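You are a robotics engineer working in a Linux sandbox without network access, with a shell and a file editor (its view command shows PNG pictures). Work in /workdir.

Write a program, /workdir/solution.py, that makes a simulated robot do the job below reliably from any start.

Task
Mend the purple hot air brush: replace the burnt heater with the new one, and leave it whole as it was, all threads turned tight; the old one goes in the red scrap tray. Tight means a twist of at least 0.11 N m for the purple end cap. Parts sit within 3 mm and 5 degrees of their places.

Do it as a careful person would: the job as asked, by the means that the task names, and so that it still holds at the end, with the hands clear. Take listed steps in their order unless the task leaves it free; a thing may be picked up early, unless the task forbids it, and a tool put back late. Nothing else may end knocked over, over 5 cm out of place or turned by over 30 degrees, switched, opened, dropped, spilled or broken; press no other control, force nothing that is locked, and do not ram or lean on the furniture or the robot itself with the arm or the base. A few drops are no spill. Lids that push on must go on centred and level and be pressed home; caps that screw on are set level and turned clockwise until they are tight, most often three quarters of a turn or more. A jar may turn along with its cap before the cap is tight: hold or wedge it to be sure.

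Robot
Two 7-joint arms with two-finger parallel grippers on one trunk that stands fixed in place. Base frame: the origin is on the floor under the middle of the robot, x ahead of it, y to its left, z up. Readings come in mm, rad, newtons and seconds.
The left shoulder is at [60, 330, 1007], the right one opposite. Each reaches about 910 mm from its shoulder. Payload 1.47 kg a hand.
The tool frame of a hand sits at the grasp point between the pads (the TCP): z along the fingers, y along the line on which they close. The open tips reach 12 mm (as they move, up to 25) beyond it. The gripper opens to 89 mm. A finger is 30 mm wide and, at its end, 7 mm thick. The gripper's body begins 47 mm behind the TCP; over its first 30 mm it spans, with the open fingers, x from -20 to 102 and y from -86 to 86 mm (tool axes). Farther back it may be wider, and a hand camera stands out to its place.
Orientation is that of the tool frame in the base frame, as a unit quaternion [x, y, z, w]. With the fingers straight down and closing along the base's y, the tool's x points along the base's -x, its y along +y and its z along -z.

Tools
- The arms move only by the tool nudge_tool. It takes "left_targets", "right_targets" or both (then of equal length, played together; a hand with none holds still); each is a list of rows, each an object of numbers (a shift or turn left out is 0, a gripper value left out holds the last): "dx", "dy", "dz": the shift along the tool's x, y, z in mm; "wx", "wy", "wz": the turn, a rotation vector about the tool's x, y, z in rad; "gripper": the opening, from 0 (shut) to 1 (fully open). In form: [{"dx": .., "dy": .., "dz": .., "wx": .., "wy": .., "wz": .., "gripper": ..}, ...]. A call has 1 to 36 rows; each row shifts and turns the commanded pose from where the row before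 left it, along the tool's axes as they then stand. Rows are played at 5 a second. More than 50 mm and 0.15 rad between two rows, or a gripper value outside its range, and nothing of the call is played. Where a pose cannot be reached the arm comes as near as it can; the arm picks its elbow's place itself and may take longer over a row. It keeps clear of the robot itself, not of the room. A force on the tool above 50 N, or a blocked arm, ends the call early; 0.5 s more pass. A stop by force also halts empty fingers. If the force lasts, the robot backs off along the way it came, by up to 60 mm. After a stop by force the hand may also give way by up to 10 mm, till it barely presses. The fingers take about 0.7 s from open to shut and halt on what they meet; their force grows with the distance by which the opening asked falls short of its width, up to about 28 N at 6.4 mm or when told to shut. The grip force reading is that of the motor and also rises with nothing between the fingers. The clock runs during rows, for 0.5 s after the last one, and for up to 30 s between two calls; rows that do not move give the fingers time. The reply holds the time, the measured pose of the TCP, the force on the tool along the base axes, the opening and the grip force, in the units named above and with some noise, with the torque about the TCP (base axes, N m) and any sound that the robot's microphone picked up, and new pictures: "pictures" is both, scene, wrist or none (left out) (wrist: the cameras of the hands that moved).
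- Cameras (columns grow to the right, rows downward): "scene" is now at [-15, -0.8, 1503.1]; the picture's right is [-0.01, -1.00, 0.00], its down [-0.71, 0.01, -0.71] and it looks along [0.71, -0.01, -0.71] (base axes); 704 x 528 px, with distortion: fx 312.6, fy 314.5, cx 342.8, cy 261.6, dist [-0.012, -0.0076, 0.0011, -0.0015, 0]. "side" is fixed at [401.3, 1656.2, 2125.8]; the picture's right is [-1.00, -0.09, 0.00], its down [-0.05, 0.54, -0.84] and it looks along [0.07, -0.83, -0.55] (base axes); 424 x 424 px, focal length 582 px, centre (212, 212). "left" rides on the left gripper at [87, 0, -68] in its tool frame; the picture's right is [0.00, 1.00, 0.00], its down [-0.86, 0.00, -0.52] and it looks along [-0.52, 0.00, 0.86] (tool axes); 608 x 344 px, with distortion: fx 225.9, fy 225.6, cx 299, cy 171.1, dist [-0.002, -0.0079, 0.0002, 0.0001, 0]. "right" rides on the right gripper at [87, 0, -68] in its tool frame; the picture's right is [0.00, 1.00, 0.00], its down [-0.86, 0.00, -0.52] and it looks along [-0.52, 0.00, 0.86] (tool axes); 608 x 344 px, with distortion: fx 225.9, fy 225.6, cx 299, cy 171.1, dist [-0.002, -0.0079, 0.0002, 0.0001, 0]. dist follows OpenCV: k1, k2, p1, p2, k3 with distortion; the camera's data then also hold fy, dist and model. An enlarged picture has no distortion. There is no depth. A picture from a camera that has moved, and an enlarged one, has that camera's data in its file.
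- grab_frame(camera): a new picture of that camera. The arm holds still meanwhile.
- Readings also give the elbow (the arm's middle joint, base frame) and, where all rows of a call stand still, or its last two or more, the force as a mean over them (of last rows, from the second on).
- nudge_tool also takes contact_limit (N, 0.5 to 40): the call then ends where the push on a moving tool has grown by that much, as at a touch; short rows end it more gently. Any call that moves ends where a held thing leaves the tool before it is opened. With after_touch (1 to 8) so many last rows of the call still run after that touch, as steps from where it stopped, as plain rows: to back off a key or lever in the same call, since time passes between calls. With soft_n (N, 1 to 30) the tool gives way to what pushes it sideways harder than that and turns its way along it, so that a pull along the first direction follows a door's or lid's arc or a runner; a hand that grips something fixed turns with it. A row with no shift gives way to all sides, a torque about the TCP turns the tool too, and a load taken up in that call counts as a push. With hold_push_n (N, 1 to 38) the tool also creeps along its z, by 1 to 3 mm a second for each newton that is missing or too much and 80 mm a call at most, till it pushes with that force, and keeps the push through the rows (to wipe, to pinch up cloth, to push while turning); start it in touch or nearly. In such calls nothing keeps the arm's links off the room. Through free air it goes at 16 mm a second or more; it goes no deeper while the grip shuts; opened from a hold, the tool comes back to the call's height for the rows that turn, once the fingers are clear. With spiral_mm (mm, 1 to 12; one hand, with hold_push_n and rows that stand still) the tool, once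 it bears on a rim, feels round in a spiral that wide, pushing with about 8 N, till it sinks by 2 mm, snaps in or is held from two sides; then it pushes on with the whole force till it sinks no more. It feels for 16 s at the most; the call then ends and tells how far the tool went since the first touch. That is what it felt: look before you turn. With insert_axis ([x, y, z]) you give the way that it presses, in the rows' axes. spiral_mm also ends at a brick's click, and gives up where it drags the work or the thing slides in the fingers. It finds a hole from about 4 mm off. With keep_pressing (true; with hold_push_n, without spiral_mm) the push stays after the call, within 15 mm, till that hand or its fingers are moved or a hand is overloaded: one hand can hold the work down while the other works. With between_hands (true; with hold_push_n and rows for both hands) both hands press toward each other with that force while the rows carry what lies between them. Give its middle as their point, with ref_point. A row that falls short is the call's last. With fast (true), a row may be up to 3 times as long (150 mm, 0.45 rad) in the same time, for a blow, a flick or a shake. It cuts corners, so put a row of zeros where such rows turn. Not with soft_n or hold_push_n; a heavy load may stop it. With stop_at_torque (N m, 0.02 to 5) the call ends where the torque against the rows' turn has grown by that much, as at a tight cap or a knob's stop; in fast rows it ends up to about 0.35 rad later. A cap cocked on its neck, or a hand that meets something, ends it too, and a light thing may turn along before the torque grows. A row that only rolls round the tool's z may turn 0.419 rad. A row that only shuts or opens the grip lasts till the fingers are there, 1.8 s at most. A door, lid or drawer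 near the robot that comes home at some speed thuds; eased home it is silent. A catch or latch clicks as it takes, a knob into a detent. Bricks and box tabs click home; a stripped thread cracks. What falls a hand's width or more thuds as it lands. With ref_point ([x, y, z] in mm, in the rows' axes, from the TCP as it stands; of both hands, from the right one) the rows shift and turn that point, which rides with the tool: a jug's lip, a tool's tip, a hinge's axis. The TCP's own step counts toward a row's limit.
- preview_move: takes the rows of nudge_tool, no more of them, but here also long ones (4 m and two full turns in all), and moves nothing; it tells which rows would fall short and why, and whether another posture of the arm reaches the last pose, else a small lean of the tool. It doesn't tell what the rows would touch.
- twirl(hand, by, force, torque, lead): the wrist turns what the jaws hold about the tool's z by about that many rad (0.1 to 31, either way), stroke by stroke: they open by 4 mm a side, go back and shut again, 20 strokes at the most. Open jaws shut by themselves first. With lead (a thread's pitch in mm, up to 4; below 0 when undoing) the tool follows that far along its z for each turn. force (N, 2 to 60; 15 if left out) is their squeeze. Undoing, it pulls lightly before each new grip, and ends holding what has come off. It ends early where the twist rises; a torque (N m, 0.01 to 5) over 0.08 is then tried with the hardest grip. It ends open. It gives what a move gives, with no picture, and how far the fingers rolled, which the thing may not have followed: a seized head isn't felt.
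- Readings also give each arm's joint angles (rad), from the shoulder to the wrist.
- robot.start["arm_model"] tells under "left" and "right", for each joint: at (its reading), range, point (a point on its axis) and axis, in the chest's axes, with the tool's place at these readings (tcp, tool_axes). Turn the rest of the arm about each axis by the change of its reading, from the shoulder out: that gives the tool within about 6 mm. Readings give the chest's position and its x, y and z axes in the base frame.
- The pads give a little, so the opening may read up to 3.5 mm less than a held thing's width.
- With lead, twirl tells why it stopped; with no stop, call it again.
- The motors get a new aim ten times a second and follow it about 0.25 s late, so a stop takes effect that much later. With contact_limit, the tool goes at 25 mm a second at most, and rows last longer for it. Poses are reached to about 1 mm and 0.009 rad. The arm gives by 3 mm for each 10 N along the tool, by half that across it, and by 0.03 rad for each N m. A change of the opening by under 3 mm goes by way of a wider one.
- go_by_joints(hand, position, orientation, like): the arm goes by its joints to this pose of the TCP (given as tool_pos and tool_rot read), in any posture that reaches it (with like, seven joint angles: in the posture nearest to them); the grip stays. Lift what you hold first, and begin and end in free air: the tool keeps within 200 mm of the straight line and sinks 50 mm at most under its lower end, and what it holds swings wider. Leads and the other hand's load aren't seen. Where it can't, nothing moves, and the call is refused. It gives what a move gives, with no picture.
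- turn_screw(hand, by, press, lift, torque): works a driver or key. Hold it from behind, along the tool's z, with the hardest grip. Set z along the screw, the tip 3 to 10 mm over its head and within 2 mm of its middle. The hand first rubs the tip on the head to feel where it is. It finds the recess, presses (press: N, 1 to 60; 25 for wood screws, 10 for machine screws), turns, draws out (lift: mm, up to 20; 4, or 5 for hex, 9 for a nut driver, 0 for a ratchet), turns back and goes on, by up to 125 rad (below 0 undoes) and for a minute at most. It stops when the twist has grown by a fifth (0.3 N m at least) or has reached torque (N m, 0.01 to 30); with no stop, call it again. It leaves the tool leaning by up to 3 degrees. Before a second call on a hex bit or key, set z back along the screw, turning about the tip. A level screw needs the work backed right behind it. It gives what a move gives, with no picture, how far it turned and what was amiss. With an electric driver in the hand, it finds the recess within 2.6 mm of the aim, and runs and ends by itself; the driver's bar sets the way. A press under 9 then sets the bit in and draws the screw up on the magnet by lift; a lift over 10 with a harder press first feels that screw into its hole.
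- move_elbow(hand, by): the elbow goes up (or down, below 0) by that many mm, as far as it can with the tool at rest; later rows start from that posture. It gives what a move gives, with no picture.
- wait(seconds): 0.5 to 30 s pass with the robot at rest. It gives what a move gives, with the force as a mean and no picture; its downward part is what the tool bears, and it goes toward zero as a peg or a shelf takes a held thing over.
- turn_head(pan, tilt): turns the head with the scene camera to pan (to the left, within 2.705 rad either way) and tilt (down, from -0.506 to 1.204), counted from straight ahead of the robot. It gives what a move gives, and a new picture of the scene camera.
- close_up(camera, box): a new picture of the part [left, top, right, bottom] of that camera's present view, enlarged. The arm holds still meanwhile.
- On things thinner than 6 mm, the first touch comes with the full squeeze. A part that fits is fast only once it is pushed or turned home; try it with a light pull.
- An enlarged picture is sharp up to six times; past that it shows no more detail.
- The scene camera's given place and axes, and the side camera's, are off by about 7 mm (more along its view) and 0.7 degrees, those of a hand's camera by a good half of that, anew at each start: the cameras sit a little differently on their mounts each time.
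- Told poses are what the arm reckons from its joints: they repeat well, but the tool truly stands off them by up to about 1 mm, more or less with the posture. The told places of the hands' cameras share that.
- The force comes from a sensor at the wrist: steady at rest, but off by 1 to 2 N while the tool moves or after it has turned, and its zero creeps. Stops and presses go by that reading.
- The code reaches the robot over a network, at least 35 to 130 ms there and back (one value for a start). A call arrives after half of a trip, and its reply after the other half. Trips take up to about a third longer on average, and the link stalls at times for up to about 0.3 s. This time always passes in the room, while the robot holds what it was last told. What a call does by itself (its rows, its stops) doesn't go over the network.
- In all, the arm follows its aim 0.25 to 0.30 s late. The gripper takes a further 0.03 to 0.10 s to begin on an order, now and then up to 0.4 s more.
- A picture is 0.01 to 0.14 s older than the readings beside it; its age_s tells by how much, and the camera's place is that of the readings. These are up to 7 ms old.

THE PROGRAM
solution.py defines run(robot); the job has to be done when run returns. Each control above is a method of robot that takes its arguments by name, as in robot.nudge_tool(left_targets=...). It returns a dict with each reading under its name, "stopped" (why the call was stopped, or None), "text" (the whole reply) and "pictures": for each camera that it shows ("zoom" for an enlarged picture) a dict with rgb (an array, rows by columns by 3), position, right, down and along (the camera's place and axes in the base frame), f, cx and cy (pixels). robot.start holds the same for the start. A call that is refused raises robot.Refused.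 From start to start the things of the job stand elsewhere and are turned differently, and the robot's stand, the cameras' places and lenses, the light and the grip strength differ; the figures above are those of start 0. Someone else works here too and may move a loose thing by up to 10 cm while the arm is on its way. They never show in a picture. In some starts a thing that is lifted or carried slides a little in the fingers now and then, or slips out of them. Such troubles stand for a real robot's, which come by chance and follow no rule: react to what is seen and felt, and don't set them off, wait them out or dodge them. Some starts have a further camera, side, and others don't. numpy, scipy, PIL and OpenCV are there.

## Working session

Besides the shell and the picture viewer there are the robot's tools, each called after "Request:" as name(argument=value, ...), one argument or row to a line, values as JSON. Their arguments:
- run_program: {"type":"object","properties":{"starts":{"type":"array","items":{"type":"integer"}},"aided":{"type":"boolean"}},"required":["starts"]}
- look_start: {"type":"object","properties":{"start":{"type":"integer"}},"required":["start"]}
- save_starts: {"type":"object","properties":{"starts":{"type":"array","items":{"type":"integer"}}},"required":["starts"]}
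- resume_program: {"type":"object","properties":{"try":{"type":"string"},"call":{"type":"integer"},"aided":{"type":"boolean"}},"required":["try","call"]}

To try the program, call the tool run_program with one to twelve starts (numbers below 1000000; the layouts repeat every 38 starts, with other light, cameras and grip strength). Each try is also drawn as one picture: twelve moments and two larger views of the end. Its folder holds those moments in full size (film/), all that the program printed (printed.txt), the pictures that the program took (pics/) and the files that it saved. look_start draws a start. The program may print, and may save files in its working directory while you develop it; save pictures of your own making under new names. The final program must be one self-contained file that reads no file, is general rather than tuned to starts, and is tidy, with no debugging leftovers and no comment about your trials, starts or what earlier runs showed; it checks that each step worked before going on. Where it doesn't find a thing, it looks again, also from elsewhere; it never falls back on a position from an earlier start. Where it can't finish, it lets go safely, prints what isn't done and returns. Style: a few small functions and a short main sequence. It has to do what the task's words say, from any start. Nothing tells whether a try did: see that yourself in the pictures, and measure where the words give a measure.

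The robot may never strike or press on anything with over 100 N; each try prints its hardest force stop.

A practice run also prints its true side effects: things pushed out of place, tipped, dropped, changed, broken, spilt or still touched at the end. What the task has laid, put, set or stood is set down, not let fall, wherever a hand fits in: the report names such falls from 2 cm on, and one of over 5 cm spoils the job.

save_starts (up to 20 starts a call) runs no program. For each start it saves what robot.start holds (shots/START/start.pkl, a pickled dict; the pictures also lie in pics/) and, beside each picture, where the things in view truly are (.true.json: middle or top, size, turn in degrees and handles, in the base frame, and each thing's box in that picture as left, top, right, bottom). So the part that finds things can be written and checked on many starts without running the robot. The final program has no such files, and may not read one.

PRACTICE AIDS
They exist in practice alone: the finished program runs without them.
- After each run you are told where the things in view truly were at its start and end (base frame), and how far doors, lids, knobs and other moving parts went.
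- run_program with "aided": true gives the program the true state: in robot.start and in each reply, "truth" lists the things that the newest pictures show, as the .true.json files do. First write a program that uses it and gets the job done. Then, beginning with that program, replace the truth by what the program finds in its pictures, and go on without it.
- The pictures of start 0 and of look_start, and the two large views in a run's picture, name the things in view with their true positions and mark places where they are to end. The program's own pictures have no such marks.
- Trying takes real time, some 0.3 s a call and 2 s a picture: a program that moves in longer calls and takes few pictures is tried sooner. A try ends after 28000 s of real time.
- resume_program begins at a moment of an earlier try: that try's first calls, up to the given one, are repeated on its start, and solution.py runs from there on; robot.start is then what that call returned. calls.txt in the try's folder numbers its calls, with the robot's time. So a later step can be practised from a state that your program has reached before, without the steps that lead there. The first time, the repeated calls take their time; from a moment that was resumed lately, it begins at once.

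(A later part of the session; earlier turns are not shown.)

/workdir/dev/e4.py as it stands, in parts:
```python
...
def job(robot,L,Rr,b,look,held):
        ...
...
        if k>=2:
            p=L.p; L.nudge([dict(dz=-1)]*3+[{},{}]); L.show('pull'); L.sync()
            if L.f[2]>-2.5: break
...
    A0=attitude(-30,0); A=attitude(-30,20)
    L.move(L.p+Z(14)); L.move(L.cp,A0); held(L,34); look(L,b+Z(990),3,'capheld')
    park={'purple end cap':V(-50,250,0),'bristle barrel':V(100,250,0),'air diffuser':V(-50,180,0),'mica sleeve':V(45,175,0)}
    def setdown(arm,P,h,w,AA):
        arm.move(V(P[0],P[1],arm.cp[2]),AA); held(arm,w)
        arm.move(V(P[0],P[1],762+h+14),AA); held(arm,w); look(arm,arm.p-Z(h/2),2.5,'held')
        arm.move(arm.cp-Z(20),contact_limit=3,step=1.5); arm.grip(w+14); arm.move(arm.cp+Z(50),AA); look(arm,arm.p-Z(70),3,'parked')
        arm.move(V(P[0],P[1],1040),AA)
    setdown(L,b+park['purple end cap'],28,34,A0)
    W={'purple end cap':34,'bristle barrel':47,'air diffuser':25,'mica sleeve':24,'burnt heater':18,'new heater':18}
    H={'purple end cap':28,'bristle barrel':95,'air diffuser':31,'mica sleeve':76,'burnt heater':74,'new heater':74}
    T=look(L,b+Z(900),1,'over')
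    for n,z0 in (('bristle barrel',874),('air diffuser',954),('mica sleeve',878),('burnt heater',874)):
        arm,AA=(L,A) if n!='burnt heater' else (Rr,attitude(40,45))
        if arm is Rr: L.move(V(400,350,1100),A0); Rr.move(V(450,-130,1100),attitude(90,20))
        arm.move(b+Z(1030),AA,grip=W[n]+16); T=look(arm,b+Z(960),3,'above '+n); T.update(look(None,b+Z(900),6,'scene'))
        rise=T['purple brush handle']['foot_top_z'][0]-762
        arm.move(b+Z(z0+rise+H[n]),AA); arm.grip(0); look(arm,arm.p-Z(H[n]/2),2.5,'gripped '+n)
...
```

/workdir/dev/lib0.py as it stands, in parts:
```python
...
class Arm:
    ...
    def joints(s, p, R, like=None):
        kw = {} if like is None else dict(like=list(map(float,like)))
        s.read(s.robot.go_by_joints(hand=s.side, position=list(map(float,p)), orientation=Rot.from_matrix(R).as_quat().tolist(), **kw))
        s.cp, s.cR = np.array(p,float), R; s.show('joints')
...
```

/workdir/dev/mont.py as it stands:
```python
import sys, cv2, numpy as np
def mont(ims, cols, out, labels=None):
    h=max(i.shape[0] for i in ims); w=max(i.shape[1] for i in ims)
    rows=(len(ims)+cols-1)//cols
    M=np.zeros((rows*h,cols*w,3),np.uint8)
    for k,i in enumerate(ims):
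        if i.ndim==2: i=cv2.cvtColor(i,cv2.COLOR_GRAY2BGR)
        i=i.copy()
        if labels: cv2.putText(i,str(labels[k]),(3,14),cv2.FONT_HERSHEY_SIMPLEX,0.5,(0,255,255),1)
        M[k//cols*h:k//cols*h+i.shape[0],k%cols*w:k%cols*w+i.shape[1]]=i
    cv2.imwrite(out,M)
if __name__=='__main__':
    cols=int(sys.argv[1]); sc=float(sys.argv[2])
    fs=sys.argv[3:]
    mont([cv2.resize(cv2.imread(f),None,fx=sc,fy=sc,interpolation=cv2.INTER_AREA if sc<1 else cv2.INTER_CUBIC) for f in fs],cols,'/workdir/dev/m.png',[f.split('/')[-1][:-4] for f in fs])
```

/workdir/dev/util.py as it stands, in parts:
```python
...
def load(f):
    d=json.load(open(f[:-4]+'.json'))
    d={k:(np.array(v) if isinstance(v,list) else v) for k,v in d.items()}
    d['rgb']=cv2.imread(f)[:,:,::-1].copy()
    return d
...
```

View /workdir/dev/m.png

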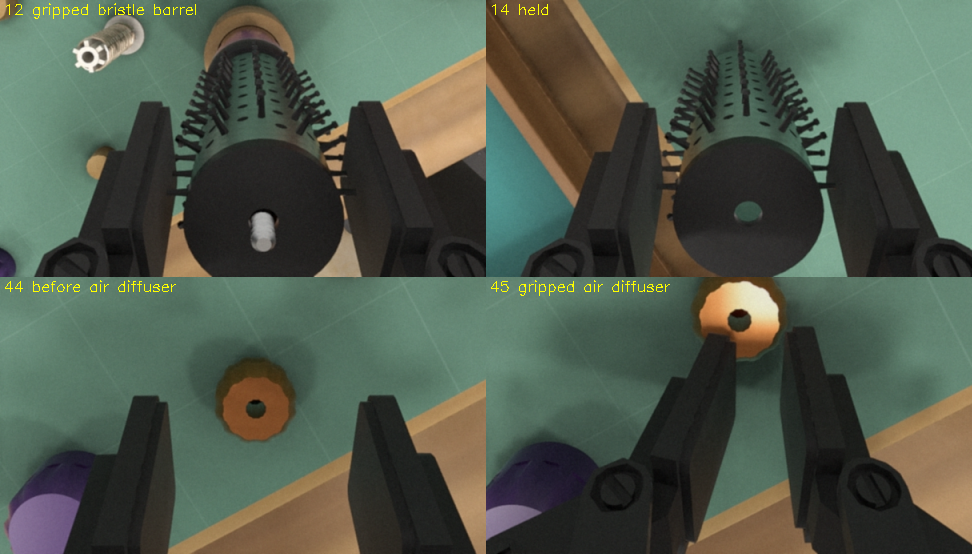

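```bash
cd /workdir; for s in 6 14 13 5; do echo; echo S$s; grep " left " runs/016_start$s/printed.txt | python3 -c "
import sys,re
last=None;o=[]
for l in sys.stdin:
    m=re.match(r'\[([\d.]+)\] left (\w*): p \[([^]]*)\].* q \[([^]]*)\]',l)
    if not m: continue
    q=list(map(float,m[4].split())); p=[int(float(x)) for x in m[3].split()]
    if last is None or abs(q[0]-last)>0.45:
        if float(m[1])>62 or len(o)<2: o.append('%s %s %s'%(m[1],p,q[:3]+q[4:6]))
        last=q[0]
print('\n'.join(o[:16]))
"; done
```

```text
S6
2.8 [490, 100, 1100] [0.86, 0.04, -0.38, 0.02, 1.49]
13.3 [529, 70, 1040] [1.44, -0.29, -0.9, -0.46, 0.48]
67.8 [520, 290, 1024] [1.82, -0.79, -1.29, -0.75, 1.54]
79.5 [569, 40, 1030] [2.42, -0.65, -1.58, -0.83, 1.08]
107.1 [518, 218, 1025] [1.66, -0.87, -1.12, -0.89, 1.14]
117.7 [569, 40, 1030] [2.41, -0.62, -1.59, -0.8, 1.06]
135.5 [400, 350, 1100] [1.33, -0.92, -0.81, -0.63, 1.77]
161.0 [570, 40, 1040] [2.45, -0.45, -1.71, -0.59, 1.0]
163.4 [594, -30, 1029] [3.06, -0.85, -1.77, -1.18, 1.58]
172.6 [569, 40, 1074] [2.56, -1.11, -1.21, -1.29, 1.58]
192.3 [614, 215, 888] [2.1, -1.48, -1.39, -1.56, 1.38]
200.0 [570, 41, 1076] [2.57, -1.11, -1.21, -1.29, 1.59]
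217.4 [519, 219, 1030] [1.96, -1.36, -1.02, -1.26, 1.59]
226.4 [570, 39, 1030] [2.53, -1.17, -1.26, -1.33, 1.51]
239.8 [670, 292, 857] [2.07, -1.51, -1.47, -1.57, 1.32]
247.7 [570, 40, 1095] [2.58, -1.07, -1.21, -1.25, 1.6]

S14
2.5 [439, 100, 1099] [0.79, -0.12, -0.23, -0.02, 1.47]
17.3 [519, 39, 1040] [1.36, 0.36, -0.98, 0.3, 1.4]
69.9 [470, 289, 1025] [2.19, 0.39, -2.24, 0.32, 1.31]
126.2 [565, 215, 851] [1.22, 0.32, -1.0, 0.84, 0.47]
216.6 [470, 220, 793] [2.44, -0.15, -2.23, -0.03, 0.02]
251.5 [620, 288, 1028] [1.23, 0.21, -1.3, 0.48, 0.97]
259.1 [548, 114, 1095] [2.07, 0.38, -1.88, 0.52, 1.1]
287.9 [520, 40, 1027] [1.52, 0.49, -1.24, 0.47, 1.42]

S13
2.4 [590, 150, 1100] [0.88, 0.41, -0.77, 0.28, 1.61]
14.1 [629, 120, 1040] [1.38, 0.11, -1.07, 0.41, 0.5]
78.5 [669, 89, 1029] [1.16, 0.59, -1.1, 0.71, 1.08]
85.9 [771, 341, 1089] [0.26, 0.84, -0.89, 0.88, 1.51]
96.1 [670, 89, 1029] [1.16, 0.6, -1.1, 0.72, 1.09]
128.2 [399, 348, 1099] [2.03, 0.7, -2.44, 0.43, 1.62]
155.3 [670, 90, 1038] [1.19, 0.67, -1.21, 0.81, 1.18]
164.1 [716, 39, 1003] [0.67, 1.18, -1.15, 0.75, 1.65]
167.5 [668, 90, 1069] [1.12, 0.56, -1.08, 0.66, 1.16]
254.4 [770, 338, 1030] [0.34, 0.75, -0.75, 0.75, 1.28]
262.6 [699, 163, 1095] [0.82, 0.53, -0.89, 0.59, 1.25]

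S5
2.6 [490, 200, 1100] [0.83, -0.11, -0.5, -0.05, 1.47]
13.6 [529, 170, 1038] [1.3, -0.54, -0.94, -0.59, 0.55]
71.8 [520, 390, 1026] [1.56, -0.66, -1.33, -0.64, 1.47]
86.9 [569, 139, 971] [2.03, -0.49, -1.56, -0.65, 0.78]
111.2 [519, 319, 1025] [1.35, -0.82, -1.1, -0.73, 1.07]
122.0 [569, 139, 1030] [1.95, -0.45, -1.42, -0.54, 0.92]
141.1 [400, 350, 1099] [1.17, -0.79, -0.77, -0.53, 1.68]
170.1 [568, 138, 1040] [1.83, -0.26, -1.39, -0.27, 0.87]
173.4 [618, 209, 885] [2.3, -0.5, -2.06, -0.58, 0.56]
179.9 [569, 139, 1074] [1.77, -0.23, -1.32, -0.23, 0.96]
224.4 [518, 319, 1030] [1.2, -0.66, -1.04, -0.53, 0.98]
227.2 [520, 320, 793] [1.92, -0.46, -2.08, -0.77, 0.23]
230.2 [520, 319, 999] [1.18, -0.61, -1.08, -0.52, 0.87]
233.5 [569, 140, 1031] [1.71, -0.14, -1.32, -0.12, 0.83]
236.8 [593, -13, 1237] [0.79, 0.72, -0.91, 0.7, 1.79]
241.9 [569, 139, 1030] [2.04, 0.16, -1.77, 0.32, 0.85]
```

```bash
cd /workdir; cat > dev/vis.py <<'EOF'
import itertools
from dataclasses import dataclass, field

import cv2
import numpy as np
from scipy.optimize import least_squares, minimize
from scipy.spatial.transform import Rotation

EX, EY, UP = np.eye(3)


@dataclass(eq=False)
class Part:
    """A turned part. Heights count from its foot, in mm."""
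    name: str
    profile: list       # (height, radius) of its outside
    rims: list          # (height, radius) of the circles that show as edges

    @property
    def length(self):
        return self.profile[-1][0]


CAP = Part("end cap", [(0, 17), (20, 17), (25, 14)], [(0, 17), (20, 17), (25, 14), (0, 3.5)])
BARREL = Part("bristle barrel", [(0, 17), (100, 17)], [(0, 17), (0, 14.5), (96, 17), (100, 17), (100, 3.25)])
DIFFUSER = Part("air diffuser", [(0, 12.8), (11, 12.8), (15, 10.3)], [(0, 12.8), (11, 12.8), (15, 10.3), (15, 3.25), (0, 3.25)])
SLEEVE = Part("mica sleeve", [(0, 12), (76, 12)], [(0, 12), (0, 10.6), (76, 12), (76, 10.6)])
HEATER = Part("new heater", [(0, 13), (4, 13), (4.1, 8.8), (73, 8.8), (73.1, 5.75), (76, 5.75)], [(0, 13), (4, 13), (76, 5.75), (76, 3.25)])
TIP = Part("rod", [(0, 2.5), (8, 2.5)], [(0, 2.5), (7.5, 2.5)])


def unit(v):
    return v / np.linalg.norm(v, axis=-1, keepdims=True)


class View:
    """A picture and its camera."""

    def __init__(self, picture, mount_error=np.zeros(6)):
        told = np.array([picture[k] for k in ("right", "down", "along")])
        self.eye = picture["position"] + mount_error[:3] @ told
        self.axes = Rotation.from_rotvec(mount_error[3:]).as_matrix() @ told
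        self.rgb, self.f = picture["rgb"], picture["f"]
        self.centre = np.array([picture["cx"], picture["cy"]])
        self.hides = lambda points: np.zeros(points.shape[:-1], bool)

    def project(self, points):
        local = (points - self.eye) @ self.axes.T
        return self.centre + self.f * local[..., :2] / np.maximum(local[..., 2:], 1)

    def sample(self, image, points):
        """Values of an image at a two-dimensional array of points."""
        return cv2.remap(image, self.project(points).astype(np.float32), None, cv2.INTER_LINEAR)

    def gradients(self, blur):
        """Products gx gx, gx gy and gy gy of the colour gradients; a step in the picture gives its contrast."""
        image = cv2.GaussianBlur(np.log(self.rgb.astype(np.float32) + 25), None, blur)
        gx, gy = (cv2.Sobel(image, -1, *order) * blur * 0.31 for order in ((1, 0), (0, 1)))
        return np.dstack([(gx * gx).sum(2), (gx * gy).sum(2), (gy * gy).sum(2)]).astype(np.float32)


def outline(part, foot, axis, view):
    """Points on the part's visible edges, and the edges' directions."""
    side = np.cross(axis, view.eye - foot + 1e-3)
    distance, side = np.linalg.norm(side), unit(side)
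    front = np.cross(side, axis)
    points, tangents = [], []
    for height, radius in part.rims:
        angle = np.linspace(0, 2 * np.pi, int(24 + 2 * radius), endpoint=False)[:, None]
        points.append(foot + height * axis + radius * (np.cos(angle) * front + np.sin(angle) * side))
        tangents.append(np.cos(angle) * side - np.sin(angle) * front)
    for (low, radius), (high, upper) in zip(part.profile, part.profile[1:]):
        if radius == upper and distance > 2 * radius:
            heights = np.linspace(low, high, int(4 + (high - low) / 5))[:, None]
            cos = radius / distance
            for sin in np.sqrt(1 - cos ** 2) * np.array([-1, 1]):
                points.append(foot + heights * axis + radius * (cos * front + sin * side))
                tangents.append(np.tile(axis, (len(heights), 1)))
    points, tangents = np.vstack(points), np.vstack(tangents)
    sight = points + np.geomspace(1, 110, 40)[:, None, None] * unit(view.eye - points)
    solid = np.interp((sight - foot) @ axis, *np.transpose(part.profile), left=0, right=0)
    hidden = (np.linalg.norm(np.cross(sight - foot, axis), axis=-1) < solid - 0.2) | view.hides(sight)
    pixels = view.project(points)
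    shown = ~hidden.any(0) & ((pixels > 0) & (pixels < view.rgb.shape[1::-1])).all(1)
    return points[shown], tangents[shown]


def edge_match(part, foot, axis, views, blur, hinge):
    """A function that rates changes (shift xyz, lean in rad) of the part's pose from 0 to 1."""
    terms = []
    top = foot + part.length * axis
    for view in views:
        points, tangents = outline(part, foot, axis, view)
        tx, ty = unit(view.project(points + 0.1 * tangents) - view.project(points)).T
        image = view.gradients(max(0.8, blur * view.f / np.linalg.norm(top - view.eye)))
        terms.append((view, image, points, np.stack([ty * ty, -2 * tx * ty, tx * tx], 1)))

    def rate(changes):
        total = 0
        for view, image, points, across in terms:
            moved = points + changes[:, None, :3] + changes[:, None, 3:] * np.cross(hinge, points - top)
            g = view.sample(image, moved)
            normal = np.abs((g * across).sum(-1))
            edge = np.maximum(0, np.sqrt(normal) - 1.5 * np.sqrt(np.abs(g[..., 0] + g[..., 2] - normal)))
            total = total + (edge / (edge + 0.15)).mean(1)
        return total / len(terms)
    return rate


def fit(part, foot, axis, views, freedoms, hinge=EY):
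    """Fit the part's edges to the views. A freedom is (step as shift xyz and lean, steps to either side)."""
    steps = np.array([step for step, _ in freedoms], float)
    grid = np.array(list(itertools.product(*(range(-n, n + 1) for _, n in freedoms))))
    for blur in (0.5, 0.3, 0.15):
        rate = edge_match(part, foot, axis, views, blur, hinge)
        scores = np.concatenate([rate(chunk @ steps) for chunk in np.array_split(grid, len(grid) // 2000 + 1)])
        start = grid[scores.argmax()]
        simplex = start + np.vstack([np.zeros(len(steps)), 0.5 * np.eye(len(steps))])
        best = minimize(lambda x: -rate(x[None] @ steps)[0], start, method="Nelder-Mead",
                        options=dict(initial_simplex=simplex, xatol=0.02, fatol=1e-4))
        change = best.x @ steps
        top = foot + part.length * axis + change[:3]
        axis = Rotation.from_rotvec(hinge * change[3]).apply(axis)
        foot, grid = top - part.length * axis, np.zeros((1, len(steps)))
    return foot, axis, -best.fun


def shift(direction, step, span):
    return [*(step * direction), 0], int(span / step)
EOF
cat > dev/t1.py <<'EOF'
import sys,pickle,glob,time; sys.path.insert(0,'/workdir/dev')
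from vis import *
from mont import mont
np.set_printoptions(precision=2,suppress=True,linewidth=170)
def draw(part,foot,axis,v,crop=None):
    im=v.rgb[:,:,::-1].copy()
    px=v.project(outline(part,foot,axis,v)[0])
    if crop:
        c=(px.min(0)+px.max(0))/2; h=max((px.max(0)-px.min(0)).max()/2*1.25,30); k=crop/2/h
        im=cv2.warpAffine(im,np.array([[k,0,crop/2-k*c[0]],[0,k,crop/2-k*c[1]]]),(crop,crop),flags=cv2.INTER_CUBIC); px=(px-c)*k+crop/2
    for p in px: cv2.circle(im,tuple(int(x*16) for x in p),10,(0,255,255),-1,cv2.LINE_AA,4)
    return im
def calib(pics,cap,ims=None):
    seen=[]
    for p in pics:
        v=View(p); ray=unit(cap-v.eye); s=unit(np.cross(ray,v.axes[1]))
        f,_,sc=fit(CAP,cap,UP,[v],[shift(s,1,12),shift(np.cross(s,ray),1,12),shift(ray,4,12)])
        seen.append(v.axes@(f+15*UP-v.eye))
        if ims is not None: ims.append((draw(CAP,f,UP,v,300),'%.2f'%sc))
    def res(x):
        out=[x[3:6]/4,x[6:]/0.007]
        for p,s in zip(pics,seen):
            v=View(p,x[3:]); e=v.axes@(x[:3]+15*UP-v.eye)-s; r=unit(s)
            out.append((e-0.7*(e@r)*r)/0.3)
        return np.concatenate(out)
    o=least_squares(res,np.r_[cap,np.zeros(6)])
    return o.x,o.fun[6:]*0.3
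if __name__=='__main__':
    ims=[];C={}
    for d in sorted(glob.glob('/workdir/runs/01[36]*')):
        log=pickle.load(open(d+'/log.pkl','rb'))
        cap=np.array([x for x in log[0][1]['truth'] if x['name']=='purple end cap'][0]['centre']); cap[2]=974.3
        t=time.time()
        x,r=calib([r['pictures']['zoom'] for t,r in log if t=='cal'],cap,ims); C[d]=x[3:]
        print(d[-8:],x[:3]-cap,x[3:6],np.degrees(x[6:]),'res %.2f'%np.abs(r).max(),'%.1fs'%(time.time()-t))
    pickle.dump(C,open('/workdir/dev/cal.pkl','wb'))
    ims=ims[8:18]
    mont([i for i,_ in ims],5,'/workdir/dev/m.png',[l for _,l in ims])
EOF
python3 dev/t1.py
```

```text
3_start1 [ 0.52  0.49 -1.26] [ 2.69 -2.45  4.73] [-0.07 -0.19 -0.23] res 0.41 0.5s
3_start7 [-0.14  0.64 -1.23] [-4.7   0.14  1.69] [0.01 0.14 0.03] res 0.07 0.5s
6_start0 [ 0.06 -0.16 -0.99] [ 0.05 -0.5   2.82] [-0.02 -0.03 -0.06] res 0.28 0.4s
_start11 [-0.08  0.03 -1.6 ] [-2.71 -2.07  7.9 ] [-0.06  0.03 -0.09] res 0.28 0.6s
_start12 [-0.2   0.7  -0.92] [-2.7   1.7   1.19] [ 0.04  0.01 -0.11] res 0.18 0.4s
_start13 [-1.07 -0.95 -1.94] [-1.35  1.63  5.76] [ 0.02 -0.05 -0.16] res 0.29 0.5s
_start14 [-0.02 -0.97 -1.03] [-0.97  0.41 -0.42] [ 0.03 -0.01 -0.07] res 0.18 0.4s
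6_start2 [ 0.4   0.02 -0.7 ] [ 3.03 -1.99  3.06] [-0.08 -0.11 -0.04] res 0.12 0.4s
6_start3 [ 0.29 -0.76 -1.67] [-6.49 -3.02 -5.8 ] [-0.06  0.08 -0.19] res 0.28 0.4s
6_start4 [ 0.04 -0.63 -1.52] [-1.04 -3.03  1.15] [-0.08 -0.06 -0.16] res 0.37 0.5s
6_start5 [ 0.25 -0.01 -1.6 ] [-3.8   0.74 -0.7 ] [ 0.03  0.07 -0.06] res 0.10 0.4s
6_start6 [-0.02 -0.63 -2.03] [-2.63  1.46 -0.27] [0.05 0.1  0.03] res 0.09 0.4s
6_start8 [ 0.06  0.34 -1.74] [ 4.11  1.23 -1.33] [ 0.04 -0.08  0.06] res 0.18 0.4s
6_start9 [-0.23  0.04 -0.61] [0.5  3.08 2.05] [ 0.09 -0.03 -0.03] res 0.09 0.5s
```

View /workdir/dev/m.png

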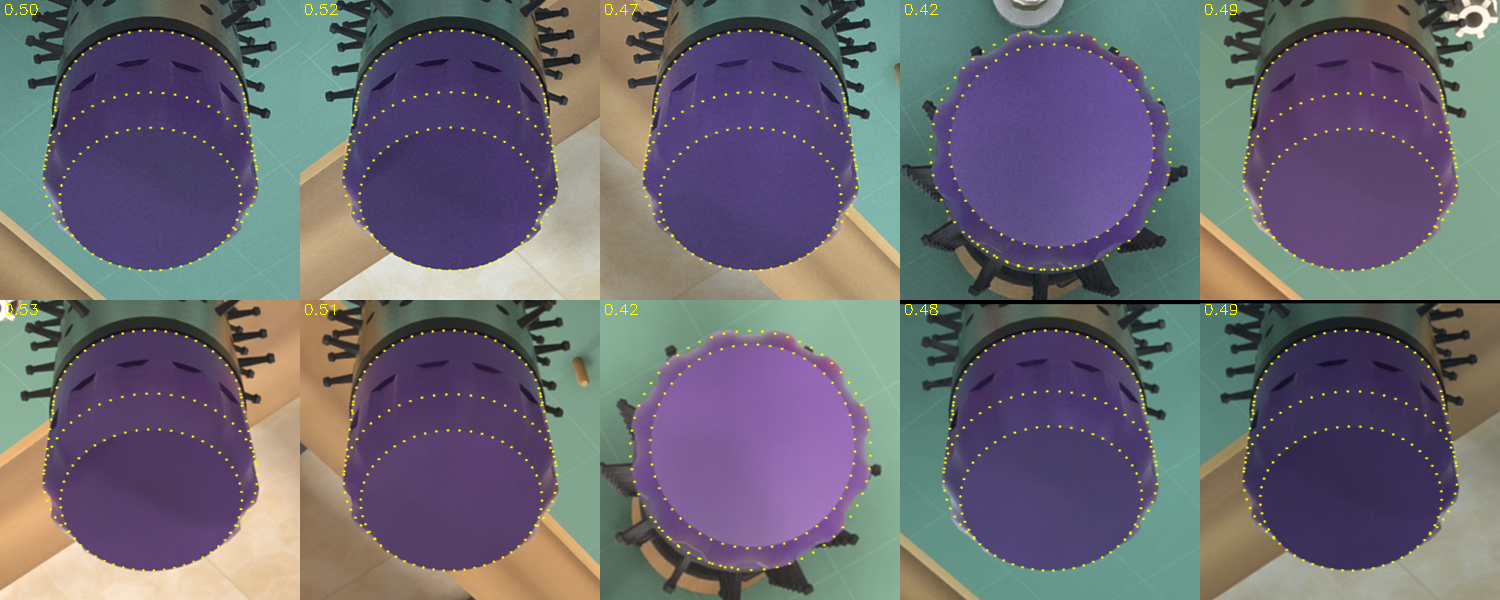

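```bash
cd /workdir && ls . dev runs && cat dev/lib0.py && cat dev/e4.py
```

```text
.:
dev
pics
runs
shots
solution.py
start0

dev:
cal.pkl
e1.py
e2.py
e3.py
e4.py
lg.py
lib0.py
m.png
mont.py
p.sh
t1.py
util.py
vis.py

runs:
002_start0
003_start0
004_start0
005_start0
006_start0
007_start0
008_start0
009_start0
010_start0
011_start0
011_start1
011_start2
011_start3
012_start0
013_start1
013_start7
014_start1
015_start0
015_start1
016_start0
016_start11
016_start12
016_start13
016_start14
016_start2
016_start3
016_start4
016_start5
016_start6
016_start8
016_start9
import numpy as np, cv2, pickle
from scipy.spatial.transform import Rotation as Rot
np.set_printoptions(precision=2, suppress=True, linewidth=160)
UP = np.array([0., 0., 1.])
def V(*a): return np.array(a, float)
def attitude(heading, tilt=0.0):
    """camera toward heading (deg) when vertical; tilt>0: fingers lean toward heading, camera on top"""
    R0 = np.array([[1., 0, 0], [0, -1, 0], [0, 0, -1]])
    return Rot.from_euler('z', heading, degrees=True).as_matrix() @ Rot.from_euler('y', -tilt, degrees=True).as_matrix() @ R0
class Arm:
    def __init__(s, robot, side):
        s.robot, s.side = robot, side
        s.read(robot.start); s.cp, s.cR = s.p, s.R
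    def read(s, r):
        s.r = r; k = s.side
        s.p = np.array(r[k+'_tool_pos']); s.R = Rot.from_quat(r[k+'_tool_rot']).as_matrix()
        s.f = np.array(r[k+'_contact_force']); s.t = np.array(r[k+'_torque']); s.w = r[k+'_gripper_width']; s.q = np.array(r[k+'_joint angles']); s.g=r[k+'_grasp_force']
        return r
    def show(s, tag=''):
        print(f"[{s.r['time_s']}] {s.side} {tag}: p", s.p, 'err', s.p-s.cp, 'aerr', np.degrees(Rot.from_matrix(s.R@s.cR.T).as_rotvec()), 'F', s.f, 'T', np.round(s.t,3).tolist(), 'w', s.w, s.g, 'q', s.q, (s.r['stopped'] or 'None')[:150], s.extra()); ptruth(s.r)
    def extra(s):
        return [l for l in s.r['text'].split('\n') if not l.startswith(('left_','right_','chest','head','time_s','truth','left joints','right joints'))]
    def rows(s, p, R, step=40, turn=0.14):
        rv = Rot.from_matrix(s.cR.T @ R).as_rotvec()
        n = int(max(1, np.ceil(np.linalg.norm(p-s.cp)/step), np.ceil(np.linalg.norm(rv)/turn)))
        out = []; Rk = s.cR
        for i in range(n):
            d = Rk.T @ (p-s.cp)/n
            out.append(dict(zip(('dx','dy','dz','wx','wy','wz'), map(float, [*d, *(rv/n)]))))
            Rk = Rk @ Rot.from_rotvec(rv/n).as_matrix()
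        return out
    def nudge(s, rows, **kw):
        return s.read(s.robot.nudge_tool(**{s.side+'_targets': rows}, **kw))
    def move(s, p, R=None, step=40, grip=None, tag='move', **kw):
        p = np.array(p, float); R = s.cR if R is None else R
        rows = s.rows(p, R, step)
        if grip is not None: rows[0]['gripper'] = grip/89
        for i in range(0, len(rows), 36):
            r = s.nudge(rows[i:i+36], **kw)
            if r['stopped']: break
        s.cp, s.cR = p, R
        s.show(tag)
        if r['stopped'] or np.linalg.norm(s.p-s.cp)>2.5: s.sync()
        else:
            s.cp = s.cp+0.3*(s.p-s.cp); s.cR = Rot.from_rotvec(0.3*Rot.from_matrix(s.R@s.cR.T).as_rotvec()).as_matrix()@s.cR
        return r
    def sync(s): s.cp, s.cR = s.p, s.R
    def grip(s, w, **kw):
        r = s.nudge([dict(gripper=w/89)], **kw); s.show('grip'); return r
    def joints(s, p, R, like=None):
        kw = {} if like is None else dict(like=list(map(float,like)))
        s.read(s.robot.go_by_joints(hand=s.side, position=list(map(float,p)), orientation=Rot.from_matrix(R).as_quat().tolist(), **kw))
        s.cp, s.cR = np.array(p,float), R; s.show('joints')
def project(pic, P):
    d = np.asarray(P) - pic['position']
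    z = d @ pic['along']
    return np.stack([pic['cx']+pic['f']*(d@pic['right'])/z, pic['cy']+pic.get('fy',pic['f'])*(d@pic['down'])/z], -1)
def cam_now(robot, arm):
    p0 = robot.start['pictures'][arm.side]
    return dict(position=arm.p+arm.R@V(86.5,0,-67.5), right=arm.R@V(0,1,0), down=arm.R@V(-.856,0,-.517), along=arm.R@V(-.517,0,.856), f=p0['f'], cx=p0['cx'], cy=p0['cy'], rgb=p0['rgb'])
def zoom(robot, name, pic, P, k):
    H, W = pic['rgb'].shape[:2]
    u, v = project(pic, P); w, h = W/k, H/k
    l = np.clip(u-w/2, 0, W-w); t = np.clip(v-h/2, 0, H-h)
    r = robot.close_up(camera=name, box=[int(l), int(t), int(l+w), int(t+h)])
    return r
def truth(r): return {t['name']: t for t in r.get('truth', [])}
def ptruth(r):
    for t in r.get('truth', []):
        if 'centre' in t and SEEN.get(t['name'])!=t: print('    ', t['name'], t['centre'], t['size'], t['yaw'], t['tilt'], t['foot_top_z']); SEEN[t['name']]=t
SEEN={}
def run(robot):
    T = truth(robot.start)
    L, Rr = Arm(robot,'left'), Arm(robot,'right')
    sc = robot.start['pictures']['scene']
    b = np.array(T['purple end cap']['centre']); b[2]=0
    log=[]
    def look(arm,P,k,tag):
        r = zoom(robot,arm.side,cam_now(robot,arm),P,k) if arm else zoom(robot,'scene',sc,P,k)
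        print('PIC',tag); ptruth(r)
        log.append((tag,r))
        return truth(r)
    def held(arm,w):
        if abs(arm.w-w)>5:
            print('LOST'); robot.wait(seconds=3); look(None,b+V(30,0,780),2,'lost'); look(arm,arm.p,1,'lost'); raise SystemExit
    try: job(robot,L,Rr,b,look,held)
    except SystemExit: pass
    finally: pickle.dump(log,open('log.pkl','wb')); print(' '*2500)

def job(robot,L,Rr,b,look,held):
    Z=lambda z:V(0,0,z)
    look(None,b+V(30,0,800),2.2,'scene')
    L.move(b+V(-80,60,1100), attitude(-110,0), grip=50)
    for h in (-130,-40,50):
        L.move(b+Z(1040),attitude(h,0)); look(L,b+Z(990),4,'cal')
    L.move(b+V(-40,30,1040),attitude(-30,35)); look(L,b+Z(990),4,'cal'); T=look(L,b+Z(990),1,'over')
    L.move(b+Z(1040),attitude(-100,0)); L.move(b+Z(1040),attitude(-172,0))
    z=1003
    for k in range(6):
        L.move(b+Z(z),attitude(-172,0)); L.grip(0)
        L.nudge([dict(wz=-np.pi/8, dz=-0.1)]*14+[{}]*2); L.sync(); L.show('turn'); z+=1.4
        if k>=2:
            p=L.p; L.nudge([dict(dz=-1)]*3+[{},{}]); L.show('pull'); L.sync()
            if L.f[2]>-2.5: break
        L.grip(46); L.nudge([dict(wz=np.pi/8)]*14); L.sync()
    A0=attitude(-30,0); A=attitude(-30,20)
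    L.move(L.p+Z(14)); L.move(L.cp,A0); held(L,34); look(L,b+Z(990),3,'capheld')
    park={'purple end cap':V(-50,250,0),'bristle barrel':V(100,250,0),'air diffuser':V(-50,180,0),'mica sleeve':V(45,175,0)}
    def setdown(arm,P,h,w,AA):
        arm.move(V(P[0],P[1],arm.cp[2]),AA); held(arm,w)
        arm.move(V(P[0],P[1],762+h+14),AA); held(arm,w); look(arm,arm.p-Z(h/2),2.5,'held')
        arm.move(arm.cp-Z(20),contact_limit=3,step=1.5); arm.grip(w+14); arm.move(arm.cp+Z(50),AA); look(arm,arm.p-Z(70),3,'parked')
        arm.move(V(P[0],P[1],1040),AA)
    setdown(L,b+park['purple end cap'],28,34,A0)
    W={'purple end cap':34,'bristle barrel':47,'air diffuser':25,'mica sleeve':24,'burnt heater':18,'new heater':18}
    H={'purple end cap':28,'bristle barrel':95,'air diffuser':31,'mica sleeve':76,'burnt heater':74,'new heater':74}
    T=look(L,b+Z(900),1,'over')
    for n,z0 in (('bristle barrel',874),('air diffuser',954),('mica sleeve',878),('burnt heater',874)):
        arm,AA=(L,A) if n!='burnt heater' else (Rr,attitude(40,45))
        if arm is Rr: L.move(V(400,350,1100),A0); Rr.move(V(450,-130,1100),attitude(90,20))
        arm.move(b+Z(1030),AA,grip=W[n]+16); T=look(arm,b+Z(960),3,'above '+n); T.update(look(None,b+Z(900),6,'scene'))
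        rise=T['purple brush handle']['foot_top_z'][0]-762
        arm.move(b+Z(z0+rise+H[n]),AA); arm.grip(0); look(arm,arm.p-Z(H[n]/2),2.5,'gripped '+n)
        arm.move(b+Z(982+rise+10+H[n]),AA,step=15); held(arm,W[n]); look(arm,arm.p-Z(H[n]*.7),2.5,'lifted '+n)
        setdown(arm,b+park[n] if n in park else np.array(T['scrap']['top']),H[n]+(4 if arm is Rr else 0),W[n],AA)
    Rr.move(V(400,-300,1100),attitude(40,10))
    for n,z0 in (('new heater',874),('mica sleeve',878),('air diffuser',954),('bristle barrel',874),('purple end cap',974)):
        AA=AG=A0 if n=='purple end cap' else A
        if n=='new heater':
            L.move(b+Z(1040),A); T=look(L,b+Z(980),5,'rod'); T.update(look(L,b+Z(900),1,'over'))
            P=np.array(T[n]['centre']); P[2]=0; d=P-b
            best=None
            for hd in range(-140,90,10):
              for tl in (0,10,20,30):
                R=attitude(hd,tl); q=(b+np.outer(np.arange(880,990,10),UP)-P-Z(836))@R
                gap=np.linalg.norm(np.maximum(0,np.abs(q-V(22,0,-150))-V(84,62,110)),axis=1).min()
                def reach(p,R):
                    w=p-247*R[:,2]-V(60,330,1007); a=w@R[:,2]; return np.hypot(a,np.linalg.norm(w-a*R[:,2])-76)
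                s=min(gap,20)-abs(tl-20)*.1-abs(hd+30)*.01-max(0,reach(P+Z(900),R)-635)-max(0,reach(b+Z(1075),attitude(-30,tl))-640)
                if best is None or s>best[0]: best=(s,hd,tl,gap)
            print('PLAN',best); AG=attitude(*best[1:3]); AA=attitude(-30,best[2])
            if best[3]<3: return
        else: P=b+park[n]
        L.move(P+Z(1030),AG,grip=W[n]+16); L.move(P+Z(762+H[n]+50),AG)
        T=look(L,P+Z(762+H[n]/2),3,'before '+n); Q=np.array(T[n]['centre']); Q[2]=0
        if np.linalg.norm(Q-P)>6: print('MOVED',n,Q-P); L.move(Q+Z(762+H[n]+50),AG)
        P=Q
        L.move(P+Z(762+H[n]),AG); L.grip(0); look(L,L.p-Z(H[n]/2),2.5,'gripped '+n)
        L.move(P+Z(1000),AG); held(L,W[n]); L.move(b+(P-b)*min(1,80/np.linalg.norm(P-b))+Z(996+H[n]+4),AG); L.move(b+Z(996+H[n]+4),AA); held(L,W[n])
        T=look(L,L.p-Z(H[n]*.35),2.5,'over rod '+n); t=T[n]; rise=SEEN['purple brush handle']['foot_top_z'][0]-762
        off=np.array(t['centre'])-L.p; h=L.p[2]-t['foot_top_z'][0]; off[2]=0
        L.move(b-off+Z(982+rise+2+h),AA)
        seat=z0+rise+h
        if n=='purple end cap': break
        for k in range(2):
            L.move(V(L.cp[0],L.cp[1],seat-4),AA,contact_limit=4,step=2); held(L,W[n])
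            if L.p[2]<seat+3: break
            L.move(L.cp+Z(2))
            L.nudge([{}]*3,hold_push_n=8,spiral_mm=4,insert_axis=list(map(float,-L.R[2]))); L.show('spiral'); L.sync()
        L.grip(W[n]+14); L.move(b+Z(1030),AA); look(L,b+Z(960),3,'seated '+n)
```

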